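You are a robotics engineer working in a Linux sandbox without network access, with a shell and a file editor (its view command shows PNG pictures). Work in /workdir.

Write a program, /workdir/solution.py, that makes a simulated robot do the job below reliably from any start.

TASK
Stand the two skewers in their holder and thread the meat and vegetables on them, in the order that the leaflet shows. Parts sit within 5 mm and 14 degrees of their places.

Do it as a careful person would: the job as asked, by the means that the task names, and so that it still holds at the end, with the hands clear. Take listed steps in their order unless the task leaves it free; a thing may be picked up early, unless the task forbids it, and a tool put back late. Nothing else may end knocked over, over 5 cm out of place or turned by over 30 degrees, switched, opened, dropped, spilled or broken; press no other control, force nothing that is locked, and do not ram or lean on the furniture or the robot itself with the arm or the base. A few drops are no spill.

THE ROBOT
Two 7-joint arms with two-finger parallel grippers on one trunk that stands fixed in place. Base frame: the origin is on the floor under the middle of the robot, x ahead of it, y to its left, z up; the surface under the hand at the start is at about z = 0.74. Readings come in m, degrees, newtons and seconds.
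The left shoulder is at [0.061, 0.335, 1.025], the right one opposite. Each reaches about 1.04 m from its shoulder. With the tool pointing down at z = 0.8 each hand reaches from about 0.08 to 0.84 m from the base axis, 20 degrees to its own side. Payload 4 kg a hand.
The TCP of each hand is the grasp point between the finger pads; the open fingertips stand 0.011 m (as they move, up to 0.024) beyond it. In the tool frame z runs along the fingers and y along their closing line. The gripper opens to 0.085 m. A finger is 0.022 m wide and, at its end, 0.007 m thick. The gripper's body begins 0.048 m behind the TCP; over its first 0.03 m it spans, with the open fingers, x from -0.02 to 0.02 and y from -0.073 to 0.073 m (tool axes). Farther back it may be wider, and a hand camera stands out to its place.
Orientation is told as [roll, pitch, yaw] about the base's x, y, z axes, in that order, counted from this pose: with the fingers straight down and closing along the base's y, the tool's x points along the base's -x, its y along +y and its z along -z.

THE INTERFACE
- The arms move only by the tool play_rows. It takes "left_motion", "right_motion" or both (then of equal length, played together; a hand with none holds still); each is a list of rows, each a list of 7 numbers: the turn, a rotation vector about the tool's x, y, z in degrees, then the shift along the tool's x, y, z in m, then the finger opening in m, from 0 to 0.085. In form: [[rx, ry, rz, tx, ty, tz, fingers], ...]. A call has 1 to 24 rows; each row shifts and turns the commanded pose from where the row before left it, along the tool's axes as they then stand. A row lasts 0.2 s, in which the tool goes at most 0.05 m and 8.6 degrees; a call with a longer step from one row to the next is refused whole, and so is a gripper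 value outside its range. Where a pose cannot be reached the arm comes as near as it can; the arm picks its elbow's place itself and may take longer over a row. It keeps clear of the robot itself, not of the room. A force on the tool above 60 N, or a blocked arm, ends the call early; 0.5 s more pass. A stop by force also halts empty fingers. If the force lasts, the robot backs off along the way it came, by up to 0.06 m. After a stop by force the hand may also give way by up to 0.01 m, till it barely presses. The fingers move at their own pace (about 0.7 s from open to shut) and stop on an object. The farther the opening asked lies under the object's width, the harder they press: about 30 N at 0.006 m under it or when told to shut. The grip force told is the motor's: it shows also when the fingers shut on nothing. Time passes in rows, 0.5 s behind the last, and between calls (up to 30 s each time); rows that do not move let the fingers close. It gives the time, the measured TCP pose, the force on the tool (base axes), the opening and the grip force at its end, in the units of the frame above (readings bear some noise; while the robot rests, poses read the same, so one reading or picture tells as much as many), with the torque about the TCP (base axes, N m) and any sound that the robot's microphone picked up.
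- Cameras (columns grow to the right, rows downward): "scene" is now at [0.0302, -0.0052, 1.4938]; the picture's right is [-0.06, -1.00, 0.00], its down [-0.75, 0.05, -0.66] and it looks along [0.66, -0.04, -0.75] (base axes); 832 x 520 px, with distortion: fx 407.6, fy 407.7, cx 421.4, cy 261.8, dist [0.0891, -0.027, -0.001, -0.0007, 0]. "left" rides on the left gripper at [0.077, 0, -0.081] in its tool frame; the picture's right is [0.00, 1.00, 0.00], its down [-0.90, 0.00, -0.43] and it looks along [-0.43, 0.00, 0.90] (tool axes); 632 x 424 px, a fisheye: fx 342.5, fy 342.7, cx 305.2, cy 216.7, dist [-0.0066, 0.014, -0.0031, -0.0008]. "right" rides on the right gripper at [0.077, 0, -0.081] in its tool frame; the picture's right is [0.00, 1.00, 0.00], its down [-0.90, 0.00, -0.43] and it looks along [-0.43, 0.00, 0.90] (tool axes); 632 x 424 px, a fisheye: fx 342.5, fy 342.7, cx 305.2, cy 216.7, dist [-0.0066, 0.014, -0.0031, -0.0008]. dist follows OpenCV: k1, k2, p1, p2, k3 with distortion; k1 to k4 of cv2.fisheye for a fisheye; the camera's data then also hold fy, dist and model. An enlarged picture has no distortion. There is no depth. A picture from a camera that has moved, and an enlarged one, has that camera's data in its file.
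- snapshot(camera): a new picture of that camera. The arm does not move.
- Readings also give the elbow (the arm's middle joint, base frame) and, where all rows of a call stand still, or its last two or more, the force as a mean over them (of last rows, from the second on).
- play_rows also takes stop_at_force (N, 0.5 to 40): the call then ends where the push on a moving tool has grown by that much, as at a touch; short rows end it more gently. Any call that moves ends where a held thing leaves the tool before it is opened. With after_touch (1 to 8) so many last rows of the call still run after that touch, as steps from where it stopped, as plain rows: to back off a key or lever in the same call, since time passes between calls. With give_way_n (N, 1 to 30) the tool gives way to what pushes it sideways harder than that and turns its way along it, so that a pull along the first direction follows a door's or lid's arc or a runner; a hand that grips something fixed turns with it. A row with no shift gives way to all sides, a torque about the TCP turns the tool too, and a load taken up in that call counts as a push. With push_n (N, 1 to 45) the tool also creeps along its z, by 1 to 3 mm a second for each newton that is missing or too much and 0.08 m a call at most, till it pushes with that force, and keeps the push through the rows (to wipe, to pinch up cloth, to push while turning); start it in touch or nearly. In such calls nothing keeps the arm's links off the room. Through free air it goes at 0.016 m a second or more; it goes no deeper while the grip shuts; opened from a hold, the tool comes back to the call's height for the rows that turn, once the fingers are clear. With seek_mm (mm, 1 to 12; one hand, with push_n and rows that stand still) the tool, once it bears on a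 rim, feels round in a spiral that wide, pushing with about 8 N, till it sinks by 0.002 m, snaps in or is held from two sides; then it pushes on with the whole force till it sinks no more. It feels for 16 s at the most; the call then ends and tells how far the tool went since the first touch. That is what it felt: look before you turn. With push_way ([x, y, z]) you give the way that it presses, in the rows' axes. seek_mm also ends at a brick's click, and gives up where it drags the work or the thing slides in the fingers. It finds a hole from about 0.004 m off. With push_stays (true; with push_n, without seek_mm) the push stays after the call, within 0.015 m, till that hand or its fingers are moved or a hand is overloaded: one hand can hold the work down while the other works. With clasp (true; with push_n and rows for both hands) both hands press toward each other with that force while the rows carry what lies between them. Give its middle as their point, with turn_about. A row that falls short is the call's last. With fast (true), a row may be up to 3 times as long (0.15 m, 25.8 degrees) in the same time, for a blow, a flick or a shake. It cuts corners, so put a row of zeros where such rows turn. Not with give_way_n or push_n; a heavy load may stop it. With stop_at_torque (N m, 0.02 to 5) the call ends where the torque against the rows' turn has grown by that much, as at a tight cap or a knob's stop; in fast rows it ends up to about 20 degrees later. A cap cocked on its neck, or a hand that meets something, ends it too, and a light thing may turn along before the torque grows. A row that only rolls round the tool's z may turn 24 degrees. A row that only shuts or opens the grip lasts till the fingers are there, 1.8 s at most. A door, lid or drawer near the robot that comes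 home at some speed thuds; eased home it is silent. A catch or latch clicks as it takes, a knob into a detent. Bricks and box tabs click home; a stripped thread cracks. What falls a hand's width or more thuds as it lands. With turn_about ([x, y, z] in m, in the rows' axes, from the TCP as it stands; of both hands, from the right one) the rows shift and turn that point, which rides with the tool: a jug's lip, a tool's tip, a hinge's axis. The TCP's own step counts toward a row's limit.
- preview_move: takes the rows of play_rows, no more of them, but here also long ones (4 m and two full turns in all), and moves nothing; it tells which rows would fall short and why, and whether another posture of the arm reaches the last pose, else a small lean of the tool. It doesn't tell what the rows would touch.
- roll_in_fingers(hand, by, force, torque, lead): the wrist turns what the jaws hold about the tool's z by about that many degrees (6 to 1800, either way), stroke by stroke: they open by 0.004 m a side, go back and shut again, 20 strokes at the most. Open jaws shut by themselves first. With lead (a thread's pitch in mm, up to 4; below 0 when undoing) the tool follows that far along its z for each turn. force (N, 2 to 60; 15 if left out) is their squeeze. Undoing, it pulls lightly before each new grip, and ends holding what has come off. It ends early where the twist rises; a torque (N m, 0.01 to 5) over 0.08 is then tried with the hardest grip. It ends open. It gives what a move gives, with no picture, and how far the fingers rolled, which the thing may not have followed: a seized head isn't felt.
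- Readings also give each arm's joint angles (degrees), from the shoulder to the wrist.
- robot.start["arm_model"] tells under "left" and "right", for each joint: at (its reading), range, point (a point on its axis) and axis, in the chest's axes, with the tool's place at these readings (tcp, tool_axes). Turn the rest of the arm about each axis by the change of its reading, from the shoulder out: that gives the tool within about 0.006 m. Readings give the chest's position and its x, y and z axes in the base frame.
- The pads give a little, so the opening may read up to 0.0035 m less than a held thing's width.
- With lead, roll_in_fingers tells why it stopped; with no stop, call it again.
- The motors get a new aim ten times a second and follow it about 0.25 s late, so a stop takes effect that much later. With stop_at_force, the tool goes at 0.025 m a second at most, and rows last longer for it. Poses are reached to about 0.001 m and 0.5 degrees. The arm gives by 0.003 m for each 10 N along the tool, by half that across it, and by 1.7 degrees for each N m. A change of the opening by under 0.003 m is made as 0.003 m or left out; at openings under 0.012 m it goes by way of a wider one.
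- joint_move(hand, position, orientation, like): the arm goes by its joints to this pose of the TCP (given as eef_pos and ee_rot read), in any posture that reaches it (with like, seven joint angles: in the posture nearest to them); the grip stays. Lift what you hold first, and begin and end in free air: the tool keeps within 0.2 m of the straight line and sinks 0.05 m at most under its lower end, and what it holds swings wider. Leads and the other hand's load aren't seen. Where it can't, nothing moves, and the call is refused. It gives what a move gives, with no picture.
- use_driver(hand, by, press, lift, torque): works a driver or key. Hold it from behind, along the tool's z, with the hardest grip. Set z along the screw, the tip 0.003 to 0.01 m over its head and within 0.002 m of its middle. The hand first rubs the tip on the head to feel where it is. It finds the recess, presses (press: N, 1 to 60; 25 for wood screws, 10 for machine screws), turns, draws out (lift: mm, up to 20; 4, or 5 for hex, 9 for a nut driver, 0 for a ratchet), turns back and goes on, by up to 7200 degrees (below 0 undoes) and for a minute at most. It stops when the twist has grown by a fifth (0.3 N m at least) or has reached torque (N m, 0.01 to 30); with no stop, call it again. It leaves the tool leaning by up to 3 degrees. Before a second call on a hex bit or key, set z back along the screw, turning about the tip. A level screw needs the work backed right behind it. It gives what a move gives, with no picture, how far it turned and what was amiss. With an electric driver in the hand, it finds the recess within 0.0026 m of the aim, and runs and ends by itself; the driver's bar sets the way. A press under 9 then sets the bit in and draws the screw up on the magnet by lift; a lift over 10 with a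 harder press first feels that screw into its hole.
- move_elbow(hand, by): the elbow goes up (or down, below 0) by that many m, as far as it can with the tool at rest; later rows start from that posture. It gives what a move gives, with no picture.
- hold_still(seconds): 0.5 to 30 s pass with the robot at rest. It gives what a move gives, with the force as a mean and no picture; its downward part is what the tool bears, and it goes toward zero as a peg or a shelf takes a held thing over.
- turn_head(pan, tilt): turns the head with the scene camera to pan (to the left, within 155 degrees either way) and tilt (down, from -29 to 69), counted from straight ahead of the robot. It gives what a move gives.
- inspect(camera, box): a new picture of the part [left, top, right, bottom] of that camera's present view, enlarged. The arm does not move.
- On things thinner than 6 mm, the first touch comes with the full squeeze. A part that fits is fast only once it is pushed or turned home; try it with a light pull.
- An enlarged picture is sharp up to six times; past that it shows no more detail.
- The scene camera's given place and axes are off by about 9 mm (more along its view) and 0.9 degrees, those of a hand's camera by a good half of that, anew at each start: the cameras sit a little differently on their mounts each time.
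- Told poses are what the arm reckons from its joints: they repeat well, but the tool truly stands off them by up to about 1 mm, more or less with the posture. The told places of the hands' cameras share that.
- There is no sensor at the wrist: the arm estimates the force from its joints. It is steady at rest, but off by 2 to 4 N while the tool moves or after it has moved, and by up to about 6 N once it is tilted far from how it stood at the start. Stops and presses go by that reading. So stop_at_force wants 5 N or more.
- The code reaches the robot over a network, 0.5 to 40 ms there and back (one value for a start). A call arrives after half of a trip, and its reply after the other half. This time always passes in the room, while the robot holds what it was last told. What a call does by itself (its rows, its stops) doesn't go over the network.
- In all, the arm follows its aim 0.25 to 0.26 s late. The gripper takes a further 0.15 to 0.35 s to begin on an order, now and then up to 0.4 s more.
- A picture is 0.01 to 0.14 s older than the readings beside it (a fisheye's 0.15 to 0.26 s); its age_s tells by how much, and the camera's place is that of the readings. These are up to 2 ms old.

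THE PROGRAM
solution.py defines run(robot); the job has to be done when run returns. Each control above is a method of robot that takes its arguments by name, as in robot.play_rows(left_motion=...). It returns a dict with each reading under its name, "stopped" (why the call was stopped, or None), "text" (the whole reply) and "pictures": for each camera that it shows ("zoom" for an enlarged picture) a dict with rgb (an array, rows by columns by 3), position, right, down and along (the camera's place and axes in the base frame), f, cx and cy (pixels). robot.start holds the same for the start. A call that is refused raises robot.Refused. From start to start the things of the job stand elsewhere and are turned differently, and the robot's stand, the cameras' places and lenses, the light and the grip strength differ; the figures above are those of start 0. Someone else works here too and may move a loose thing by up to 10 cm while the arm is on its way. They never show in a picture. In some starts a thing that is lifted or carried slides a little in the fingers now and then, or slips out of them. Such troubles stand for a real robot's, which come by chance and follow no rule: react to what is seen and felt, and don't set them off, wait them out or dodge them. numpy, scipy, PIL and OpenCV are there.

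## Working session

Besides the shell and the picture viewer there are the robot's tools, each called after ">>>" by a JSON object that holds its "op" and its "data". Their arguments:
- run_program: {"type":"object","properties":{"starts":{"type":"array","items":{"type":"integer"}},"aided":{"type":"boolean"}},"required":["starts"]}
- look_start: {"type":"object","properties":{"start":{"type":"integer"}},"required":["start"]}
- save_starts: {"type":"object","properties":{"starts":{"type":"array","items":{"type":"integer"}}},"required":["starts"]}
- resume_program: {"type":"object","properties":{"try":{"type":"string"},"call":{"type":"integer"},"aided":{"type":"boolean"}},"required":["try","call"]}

Start 0 reads:
t: 0.0
left_eef_pos: [0.5302, 0.1188, 1.0146]
left_ee_rot: [0.0, 0.0, 0.0]
left_wrist_force: [0.0, 0.0, 0.0]
left_wrist_torque: [0.0, 0.0, 0.0]
left_grip_width: 0.0853
left_grip_force: 0.0
left_joint angles: [8.0, 32.7, -28.9, 71.7, 15.4, 79.4, 144.2]
left_elbow: [0.283, 0.3049, 1.3811]
right_eef_pos: [0.5456, -0.3089, 0.9937]
right_ee_rot: [0.0, 0.0, 0.0]
right_wrist_force: [0.0, 0.0, 0.0]
right_wrist_torque: [0.0, 0.0, 0.0]
right_grip_width: 0.0853
right_grip_force: 0.1
right_joint angles: [-30.9, 39.5, -61.6, 80.4, 34.6, 80.2, 149.2]
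right_elbow: [0.282, -0.473, 1.3529]
chest position: [-0.0002, 0.0001, 1.0248]
chest axes: [[1.0, 0.0, 0.0], [0.0, 1.0, 0.0], [0.0, 0.0, 1.0]]
head pan, tilt: [-3.4, 48.9]
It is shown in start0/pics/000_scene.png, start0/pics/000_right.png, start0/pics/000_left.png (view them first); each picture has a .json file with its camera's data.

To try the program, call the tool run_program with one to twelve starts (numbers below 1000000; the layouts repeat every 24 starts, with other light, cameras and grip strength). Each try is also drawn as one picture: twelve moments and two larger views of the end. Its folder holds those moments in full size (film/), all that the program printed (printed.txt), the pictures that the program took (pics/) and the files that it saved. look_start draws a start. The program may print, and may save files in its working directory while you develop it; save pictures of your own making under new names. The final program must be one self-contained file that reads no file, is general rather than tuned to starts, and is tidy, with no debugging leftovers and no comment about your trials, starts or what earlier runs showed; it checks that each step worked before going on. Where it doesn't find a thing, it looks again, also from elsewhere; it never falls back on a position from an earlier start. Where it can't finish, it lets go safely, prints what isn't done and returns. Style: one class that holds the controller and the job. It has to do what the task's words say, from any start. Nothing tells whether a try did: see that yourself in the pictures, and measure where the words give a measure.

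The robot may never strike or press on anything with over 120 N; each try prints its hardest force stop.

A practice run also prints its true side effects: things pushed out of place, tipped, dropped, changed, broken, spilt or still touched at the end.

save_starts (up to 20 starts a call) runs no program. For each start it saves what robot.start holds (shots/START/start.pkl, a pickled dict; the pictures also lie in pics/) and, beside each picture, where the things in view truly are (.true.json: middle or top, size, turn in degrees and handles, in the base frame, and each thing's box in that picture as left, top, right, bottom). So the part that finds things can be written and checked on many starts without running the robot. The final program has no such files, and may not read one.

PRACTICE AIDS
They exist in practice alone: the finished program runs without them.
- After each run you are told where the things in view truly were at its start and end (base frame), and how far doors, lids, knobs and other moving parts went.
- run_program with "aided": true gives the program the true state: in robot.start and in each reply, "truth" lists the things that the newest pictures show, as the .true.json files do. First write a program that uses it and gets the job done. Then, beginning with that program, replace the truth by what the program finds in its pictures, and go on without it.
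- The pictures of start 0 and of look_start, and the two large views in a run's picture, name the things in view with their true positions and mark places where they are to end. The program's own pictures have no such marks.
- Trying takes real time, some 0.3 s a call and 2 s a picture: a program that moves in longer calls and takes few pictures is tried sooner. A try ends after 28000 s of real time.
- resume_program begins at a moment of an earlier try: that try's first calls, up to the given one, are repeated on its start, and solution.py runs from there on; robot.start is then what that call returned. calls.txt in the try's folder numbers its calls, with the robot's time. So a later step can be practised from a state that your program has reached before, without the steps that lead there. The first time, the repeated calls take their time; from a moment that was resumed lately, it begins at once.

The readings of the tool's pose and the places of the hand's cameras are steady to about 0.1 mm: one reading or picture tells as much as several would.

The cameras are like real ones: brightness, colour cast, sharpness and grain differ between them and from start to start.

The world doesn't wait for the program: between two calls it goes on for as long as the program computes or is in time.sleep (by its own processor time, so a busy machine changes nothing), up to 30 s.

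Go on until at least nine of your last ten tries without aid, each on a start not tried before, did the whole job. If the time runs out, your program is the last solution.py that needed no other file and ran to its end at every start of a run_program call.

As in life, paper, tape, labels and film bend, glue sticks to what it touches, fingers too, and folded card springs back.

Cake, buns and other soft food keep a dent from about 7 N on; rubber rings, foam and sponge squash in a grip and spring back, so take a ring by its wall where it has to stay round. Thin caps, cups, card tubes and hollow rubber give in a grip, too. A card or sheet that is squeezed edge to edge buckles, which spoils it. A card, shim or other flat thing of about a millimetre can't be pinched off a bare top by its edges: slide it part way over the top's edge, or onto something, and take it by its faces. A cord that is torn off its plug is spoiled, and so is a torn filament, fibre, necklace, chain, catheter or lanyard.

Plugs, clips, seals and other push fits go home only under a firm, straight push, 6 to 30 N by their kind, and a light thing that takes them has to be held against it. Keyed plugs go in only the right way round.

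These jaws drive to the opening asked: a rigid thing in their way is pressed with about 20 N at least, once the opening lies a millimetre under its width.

```bash
cd /workdir; ls -laR . | head -50; cat start0/pics/*.json; nproc; free -g; python3 -V; pip list 2>/dev/null
```

```text
.:
total 16
drwxr-xr-x  4 agent agent 4096 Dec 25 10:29 .
drwxr-xr-x 22 root  root  4096 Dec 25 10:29 ..
drwxr-xr-x  2 agent agent 4096 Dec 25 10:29 pics
drwxr-xr-x  3 agent agent 4096 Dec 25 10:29 start0

./pics:
total 8
drwxr-xr-x 2 agent agent 4096 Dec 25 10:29 .
drwxr-xr-x 4 agent agent 4096 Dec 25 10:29 ..

./start0:
total 12
drwxr-xr-x 3 agent agent 4096 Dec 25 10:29 .
drwxr-xr-x 4 agent agent 4096 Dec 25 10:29 ..
drwxr-xr-x 2 agent agent 4096 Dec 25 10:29 pics

./start0/pics:
total 1408
drwxr-xr-x 2 agent agent   4096 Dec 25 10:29 .
drwxr-xr-x 3 agent agent   4096 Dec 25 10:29 ..
-rw-r--r-- 1 agent agent    272 Jan  1  1970 000_left.json
-rw-r--r-- 1 agent agent 362934 Jan  1  1970 000_left.png
-rw-r--r-- 1 agent agent    268 Jan  1  1970 000_right.json
-rw-r--r-- 1 agent agent 369762 Jan  1  1970 000_right.png
-rw-r--r-- 1 agent agent    278 Jan  1  1970 000_scene.json
-rw-r--r-- 1 agent agent 681674 Jan  1  1970 000_scene.png
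{"position": [0.4516, 0.1176, 1.0964], "right": [-0.0013, 1.0, 0.0015], "down": [0.9026, 0.0004, 0.4303], "along": [0.4303, 0.0019, -0.9026], "f": 342.5, "cx": 305.2, "cy": 216.7, "fy": 342.7, "dist": [-0.0066, 0.014, -0.0031, -0.0008], "model": "fisheye", "age_s": 0.214}{"position": [0.469, -0.3088, 1.0764], "right": [-0.0009, 1.0, 0.002], "down": [0.9022, 0.0, 0.4314], "along": [0.4314, 0.0022, -0.9022], "f": 342.5, "cx": 305.2, "cy": 216.7, "fy": 342.7, "dist": [-0.0066, 0.014, -0.0031, -0.0008], "model": "fisheye", "age_s": 0.201}{"position": [0.0302, -0.0052, 1.4938], "right": [-0.0598, -0.9982, 0.0], "down": [-0.7523, 0.0451, -0.6572], "along": [0.6561, -0.0393, -0.7537], "f": 407.6, "cx": 421.4, "cy": 261.8, "fy": 407.7, "dist": [0.0891, -0.027, -0.001, -0.0007, 0], "model": "radial", "age_s": 0.022}2
               total        used        free      shared  buff/cache   available
Mem:               3           0           3           0           0           3
Swap:              0           0           0
Python 3.13.15
```

View /workdir/start0/pics/000_scene.png

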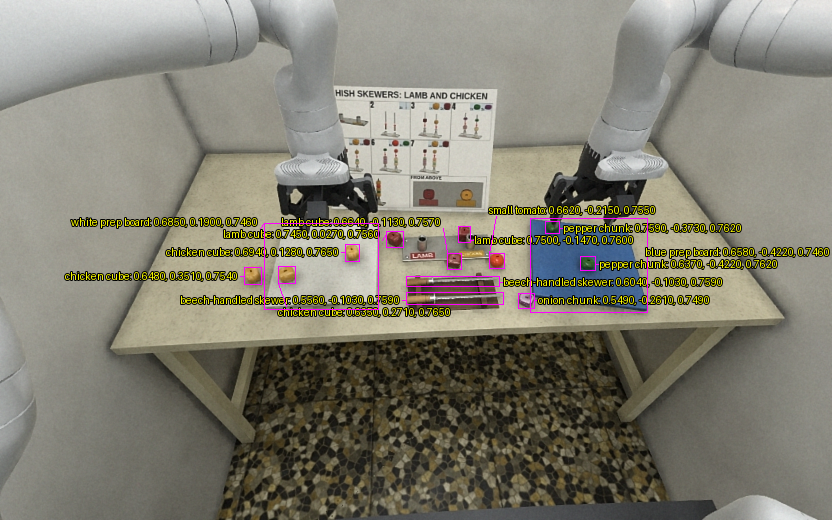

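View /workdir/start0/pics/000_right.png

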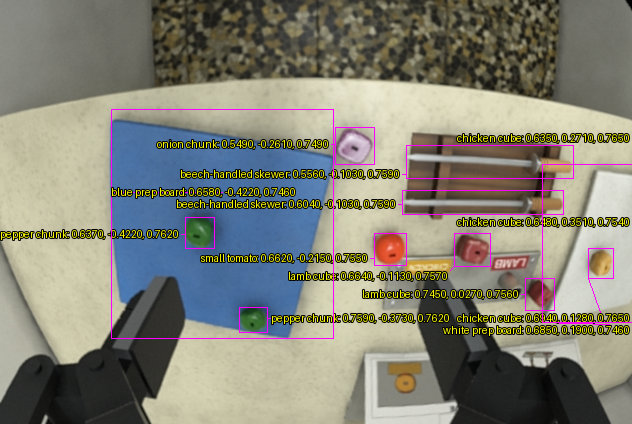

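View /workdir/start0/pics/000_left.png

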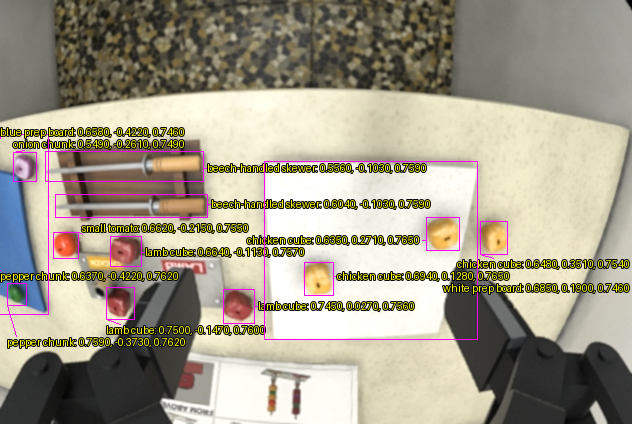

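>>> {"op": "save_starts", "data": {"starts": [0,1,2,3,4,5,6,7,8,9,10,11]}}

```text
shots/0: start.pkl, pics/000_scene.true.json, pics/000_right.true.json, pics/000_left.true.json
shots/1: start.pkl, pics/000_scene.true.json, pics/000_right.true.json, pics/000_left.true.json
shots/2: start.pkl, pics/000_scene.true.json, pics/000_right.true.json, pics/000_left.true.json
shots/3: start.pkl, pics/000_scene.true.json, pics/000_right.true.json, pics/000_left.true.json
shots/4: start.pkl, pics/000_scene.true.json, pics/000_right.true.json, pics/000_left.true.json
shots/5: start.pkl, pics/000_scene.true.json, pics/000_right.true.json, pics/000_left.true.json
shots/6: start.pkl, pics/000_scene.true.json, pics/000_right.true.json, pics/000_left.true.json
shots/7: start.pkl, pics/000_scene.true.json, pics/000_right.true.json, pics/000_left.true.json
shots/8: start.pkl, pics/000_scene.true.json, pics/000_right.true.json, pics/000_left.true.json
shots/9: start.pkl, pics/000_scene.true.json, pics/000_right.true.json, pics/000_left.true.json
shots/10: start.pkl, pics/000_scene.true.json, pics/000_right.true.json, pics/000_left.true.json
shots/11: start.pkl, pics/000_scene.true.json, pics/000_right.true.json, pics/000_left.true.json
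```

```bash
cd /workdir; ls -R shots/0; cat shots/0/pics/000_scene.true.json; echo; python3 -c "
import pickle
d=pickle.load(open('shots/0/start.pkl','rb'))
for k,v in d.items():
    if k=='pictures':
        for c,p in v.items(): print(c,{a:(b if a!='rgb' else b.shape) for a,b in p.items()})
    else: print(k,repr(v))
"; python3 -c "
import numpy,scipy,cv2,PIL; print(numpy.__version__,scipy.__version__,cv2.__version__,PIL.__version__)"
```

```text
shots/0:
pics
start.pkl

shots/0/pics:
000_left.json
000_left.png
000_left.true.json
000_right.json
000_right.png
000_right.true.json
000_scene.json
000_scene.png
000_scene.true.json
{"time_s": 0.0, "things": [{"name": "beech-handled skewer", "centre": [0.556, -0.103, 0.759], "size": [0.024, 0.024, 0.214], "yaw": 180.0, "tilt": 90, "foot_top_z": [0.747, 0.771], "box": [406, 292, 503, 304]}, {"name": "beech-handled skewer", "centre": [0.604, -0.103, 0.759], "size": [0.024, 0.024, 0.214], "yaw": -180.0, "tilt": 90, "foot_top_z": [0.747, 0.771], "box": [406, 276, 499, 286]}, {"name": "lamb cube", "centre": [0.664, -0.113, 0.757], "size": [0.035, 0.03, 0.028], "yaw": 77.0, "tilt": 14, "foot_top_z": [0.739, 0.774], "box": [447, 253, 461, 269]}, {"name": "onion chunk", "centre": [0.549, -0.261, 0.749], "size": [0.033, 0.031, 0.018], "yaw": -118.0, "tilt": 0, "foot_top_z": [0.74, 0.758], "box": [518, 293, 534, 308]}, {"name": "lamb cube", "centre": [0.745, 0.027, 0.756], "size": [0.035, 0.03, 0.028], "yaw": -131.0, "tilt": 12, "foot_top_z": [0.738, 0.775], "box": [386, 231, 403, 247]}, {"name": "pepper chunk", "centre": [0.637, -0.422, 0.762], "size": [0.03, 0.032, 0.02], "yaw": 78.0, "tilt": 0, "foot_top_z": [0.752, 0.772], "box": [580, 256, 595, 270]}, {"name": "lamb cube", "centre": [0.75, -0.147, 0.76], "size": [0.035, 0.03, 0.028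], "yaw": -10.0, "tilt": 0, "foot_top_z": [0.746, 0.774], "box": [458, 226, 470, 242]}, {"name": "chicken cube", "centre": [0.648, 0.351, 0.754], "size": [0.038, 0.031, 0.027], "yaw": -158.0, "tilt": 0, "foot_top_z": [0.74, 0.767], "box": [244, 267, 261, 284]}, {"name": "pepper chunk", "centre": [0.759, -0.373, 0.762], "size": [0.03, 0.032, 0.02], "yaw": 10.0, "tilt": 0, "foot_top_z": [0.752, 0.772], "box": [545, 221, 559, 233]}, {"name": "chicken cube", "centre": [0.694, 0.128, 0.765], "size": [0.038, 0.031, 0.027], "yaw": -167.0, "tilt": 0, "foot_top_z": [0.752, 0.779], "box": [345, 244, 359, 261]}, {"name": "small tomato", "centre": [0.662, -0.215, 0.755], "size": [0.035, 0.035, 0.029], "yaw": -83.0, "tilt": 0, "foot_top_z": [0.74, 0.769], "box": [489, 253, 504, 268]}, {"name": "chicken cube", "centre": [0.635, 0.271, 0.765], "size": [0.038, 0.031, 0.027], "yaw": 111.0, "tilt": 0, "foot_top_z": [0.752, 0.779], "box": [278, 266, 295, 283]}, {"name": "blue prep board", "centre": [0.658, -0.422, 0.746], "size": [0.24, 0.25, 0.012], "yaw": -102.0, "tilt": 0, "foot_top_z": [0.74, 0.752], "box": [530, 218, 647, 312]}, {"name": "white prep board", "centre": [0.685, 0.19, 0.746], "size": [0.24, 0.25, 0.012], "yaw": -90.0, "tilt": 0, "foot_top_z": [0.74, 0.752], "box": [264, 223, 378, 309]}]}
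stopped None
text 't: 0.0\nleft_eef_pos: [0.5302, 0.1188, 1.0146]\nleft_ee_rot: [0.0, 0.0, 0.0]\nleft_wrist_force: [0.0, 0.0, 0.0]\nleft_wrist_torque: [0.0, 0.0, 0.0]\nleft_grip_width: 0.0853\nleft_grip_force: 0.0\nleft_joint angles: [8.0, 32.7, -28.9, 71.7, 15.4, 79.4, 144.2]\nleft_elbow: [0.283, 0.3049, 1.3811]\nright_eef_pos: [0.5456, -0.3089, 0.9937]\nright_ee_rot: [0.0, 0.0, 0.0]\nright_wrist_force: [0.0, 0.0, 0.0]\nright_wrist_torque: [0.0, 0.0, 0.0]\nright_grip_width: 0.0853\nright_grip_force: 0.1\nright_joint angles: [-30.9, 39.5, -61.6, 80.4, 34.6, 80.2, 149.2]\nright_elbow: [0.282, -0.473, 1.3529]\nchest position: [-0.0002, 0.0001, 1.0248]\nchest axes: [[1.0, 0.0, 0.0], [0.0, 1.0, 0.0], [0.0, 0.0, 1.0]]\nhead pan, tilt: [-3.4, 48.9]'
t 0.0
left_eef_pos [0.5302, 0.1188, 1.0146]
left_ee_rot [0.0, 0.0, 0.0]
left_wrist_force [0.0, 0.0, 0.0]
left_wrist_torque [0.0, 0.0, 0.0]
left_grip_width 0.0853
left_grip_force 0.0
left_joint angles [8.0, 32.7, -28.9, 71.7, 15.4, 79.4, 144.2]
left_elbow [0.283, 0.3049, 1.3811]
right_eef_pos [0.5456, -0.3089, 0.9937]
right_ee_rot [0.0, 0.0, 0.0]
right_wrist_force [0.0, 0.0, 0.0]
right_wrist_torque [0.0, 0.0, 0.0]
right_grip_width 0.0853
right_grip_force 0.1
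right_joint angles [-30.9, 39.5, -61.6, 80.4, 34.6, 80.2, 149.2]
right_elbow [0.282, -0.473, 1.3529]
chest position [-0.0002, 0.0001, 1.0248]
chest axes [[1.0, 0.0, 0.0], [0.0, 1.0, 0.0], [0.0, 0.0, 1.0]]
head pan, tilt [-3.4, 48.9]
scene {'position': array([ 0.0302, -0.0052,  1.4938]), 'right': array([-0.0598, -0.9982,  0.    ]), 'down': array([-0.7523,  0.0451, -0.6572]), 'along': array([ 0.6561, -0.0393, -0.7537]), 'f': 407.6, 'cx': 421.4, 'cy': 261.8, 'fy': 407.7, 'dist': array([ 0.0891, -0.027 , -0.001 , -0.0007,  0.    ]), 'model': 'radial', 'age_s': 0.022, 'rgb': (520, 832, 3)}
right {'position': array([ 0.469 , -0.3088,  1.0764]), 'right': array([-9.e-04,  1.e+00,  2.e-03]), 'down': array([0.9022, 0.    , 0.4314]), 'along': array([ 0.4314,  0.0022, -0.9022]), 'f': 342.5, 'cx': 305.2, 'cy': 216.7, 'fy': 342.7, 'dist': array([-0.0066,  0.014 , -0.0031, -0.0008]), 'model': 'fisheye', 'age_s': 0.201, 'rgb': (424, 632, 3)}
left {'position': array([0.4516, 0.1176, 1.0964]), 'right': array([-0.0013,  1.    ,  0.0015]), 'down': array([9.026e-01, 4.000e-04, 4.303e-01]), 'along': array([ 0.4303,  0.0019, -0.9026]), 'f': 342.5, 'cx': 305.2, 'cy': 216.7, 'fy': 342.7, 'dist': array([-0.0066,  0.014 , -0.0031, -0.0008]), 'model': 'fisheye', 'age_s': 0.214, 'rgb': (424, 632, 3)}
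arm_model {'left': {'at': [7.99, 32.7, -28.87, 71.67, 15.37, 79.41, 144.2], 'range': [[-175.0, 175.0], [-126.0, 126.0], [-175.0, 175.0], [2.0, 145.0], [-175.0, 175.0], [-117.0, 117.0], [-175.0, 175.0]], 'point': [[0.06, 0.33, -0.1284], [0.0607, 0.3353, 0.0], [0.1742, 0.3258, 0.177], [0.2834, 0.3049, 0.3557], [0.4463, 0.1799, 0.3189], [0.5306, 0.1189, 0.2994], [0.5304, 0.1188, 0.1319]], 'axis': [[0.0, 0.0, -1.0], [0.139, 0.9903, 0.0], [0.5351, -0.0751, 0.8415], [0.5241, 0.8107, -0.2609], [0.7973, -0.5747, -0.1846], [0.5847, 0.8112, -0.0003], [-0.0008, 0.0002, -1.0]], 'slides': [False, False, False, False, False, False, False], 'tcp': [0.5303, 0.1188, -0.0101], 'tool_axes': [[-1.0, -0.0004, 0.0008], [-0.0004, 1.0, 0.0002], [-0.0008, 0.0002, -1.0]]}, 'right': {'at': [-30.89, 39.54, -61.63, 80.38, 34.63, 80.21, 149.21], 'range': [[-175.0, 175.0], [-126.0, 126.0], [-175.0, 175.0], [2.0, 145.0], [-175.0, 175.0], [-117.0, 117.0], [-175.0, 175.0]], 'point': [[0.06, -0.33, -0.1284], [0.0572, -0.3346, 0.0], [0.1689, -0.4088, 0.1622], [0.2817, -0.4728, 0.328], [0.456, -0.3628, 0.2963], [0.5456, -0.3092, 0.2784], [0.5456, -0.309, 0.1109]], 'axis': [[0.0, 0.0, 1.0], [0.5134, 0.8582, 0.0], [-0.5464, 0.3268, -0.7711], [-0.3384, 0.7561, 0.5602], [-0.8466, -0.5045, 0.1694], [-0.5118, 0.8591, 0.0003], [-0.0004, -0.0006, 1.0]], 'slides': [False, False, False, False, False, False, False], 'tcp': [0.5456, -0.3089, -0.0311], 'tool_axes': [[-1.0, 0.0, -0.0004], [0.0, 1.0, 0.0006], [0.0004, 0.0006, -1.0]]}}
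2.3.5 1.16.1 4.12.0 12.3.0
```

>>> {"op": "save_starts", "data": {"starts": [12,13,14,15,16,17,18,19,20,21,22,23]}}

```text
shots/12: start.pkl, pics/000_scene.true.json, pics/000_right.true.json, pics/000_left.true.json
shots/13: start.pkl, pics/000_scene.true.json, pics/000_right.true.json, pics/000_left.true.json
shots/14: start.pkl, pics/000_scene.true.json, pics/000_right.true.json, pics/000_left.true.json
shots/15: start.pkl, pics/000_scene.true.json, pics/000_right.true.json, pics/000_left.true.json
shots/16: start.pkl, pics/000_scene.true.json, pics/000_right.true.json, pics/000_left.true.json
shots/17: start.pkl, pics/000_scene.true.json, pics/000_right.true.json, pics/000_left.true.json
shots/18: start.pkl, pics/000_scene.true.json, pics/000_right.true.json, pics/000_left.true.json
shots/19: start.pkl, pics/000_scene.true.json, pics/000_right.true.json, pics/000_left.true.json
shots/20: start.pkl, pics/000_scene.true.json, pics/000_right.true.json, pics/000_left.true.json
shots/21: start.pkl, pics/000_scene.true.json, pics/000_right.true.json, pics/000_left.true.json
shots/22: start.pkl, pics/000_scene.true.json, pics/000_right.true.json, pics/000_left.true.json
shots/23: start.pkl, pics/000_scene.true.json, pics/000_right.true.json, pics/000_left.true.json
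```

```bash
cd /workdir; mkdir -p v; cat > mont.py <<'E'
import pickle,numpy as np,cv2,sys
def load(s): return pickle.load(open(f'shots/{s}/start.pkl','rb'))
for k in range(4):
    ims=[]
    for s in range(k*6,k*6+6):
        im=load(s)['pictures']['scene']['rgb'][50:370,130:730]
        im=cv2.resize(im,None,fx=1.5,fy=1.5,interpolation=cv2.INTER_CUBIC)
        cv2.putText(im,str(s),(5,25),0,1,(255,0,0),2)
        ims.append(im)
    m=np.vstack([np.hstack(ims[i:i+2]) for i in range(0,6,2)])
    cv2.imwrite(f'v/m{k}.png',m[:,:,::-1])
E
python3 mont.py
```

```text
(no output)
```

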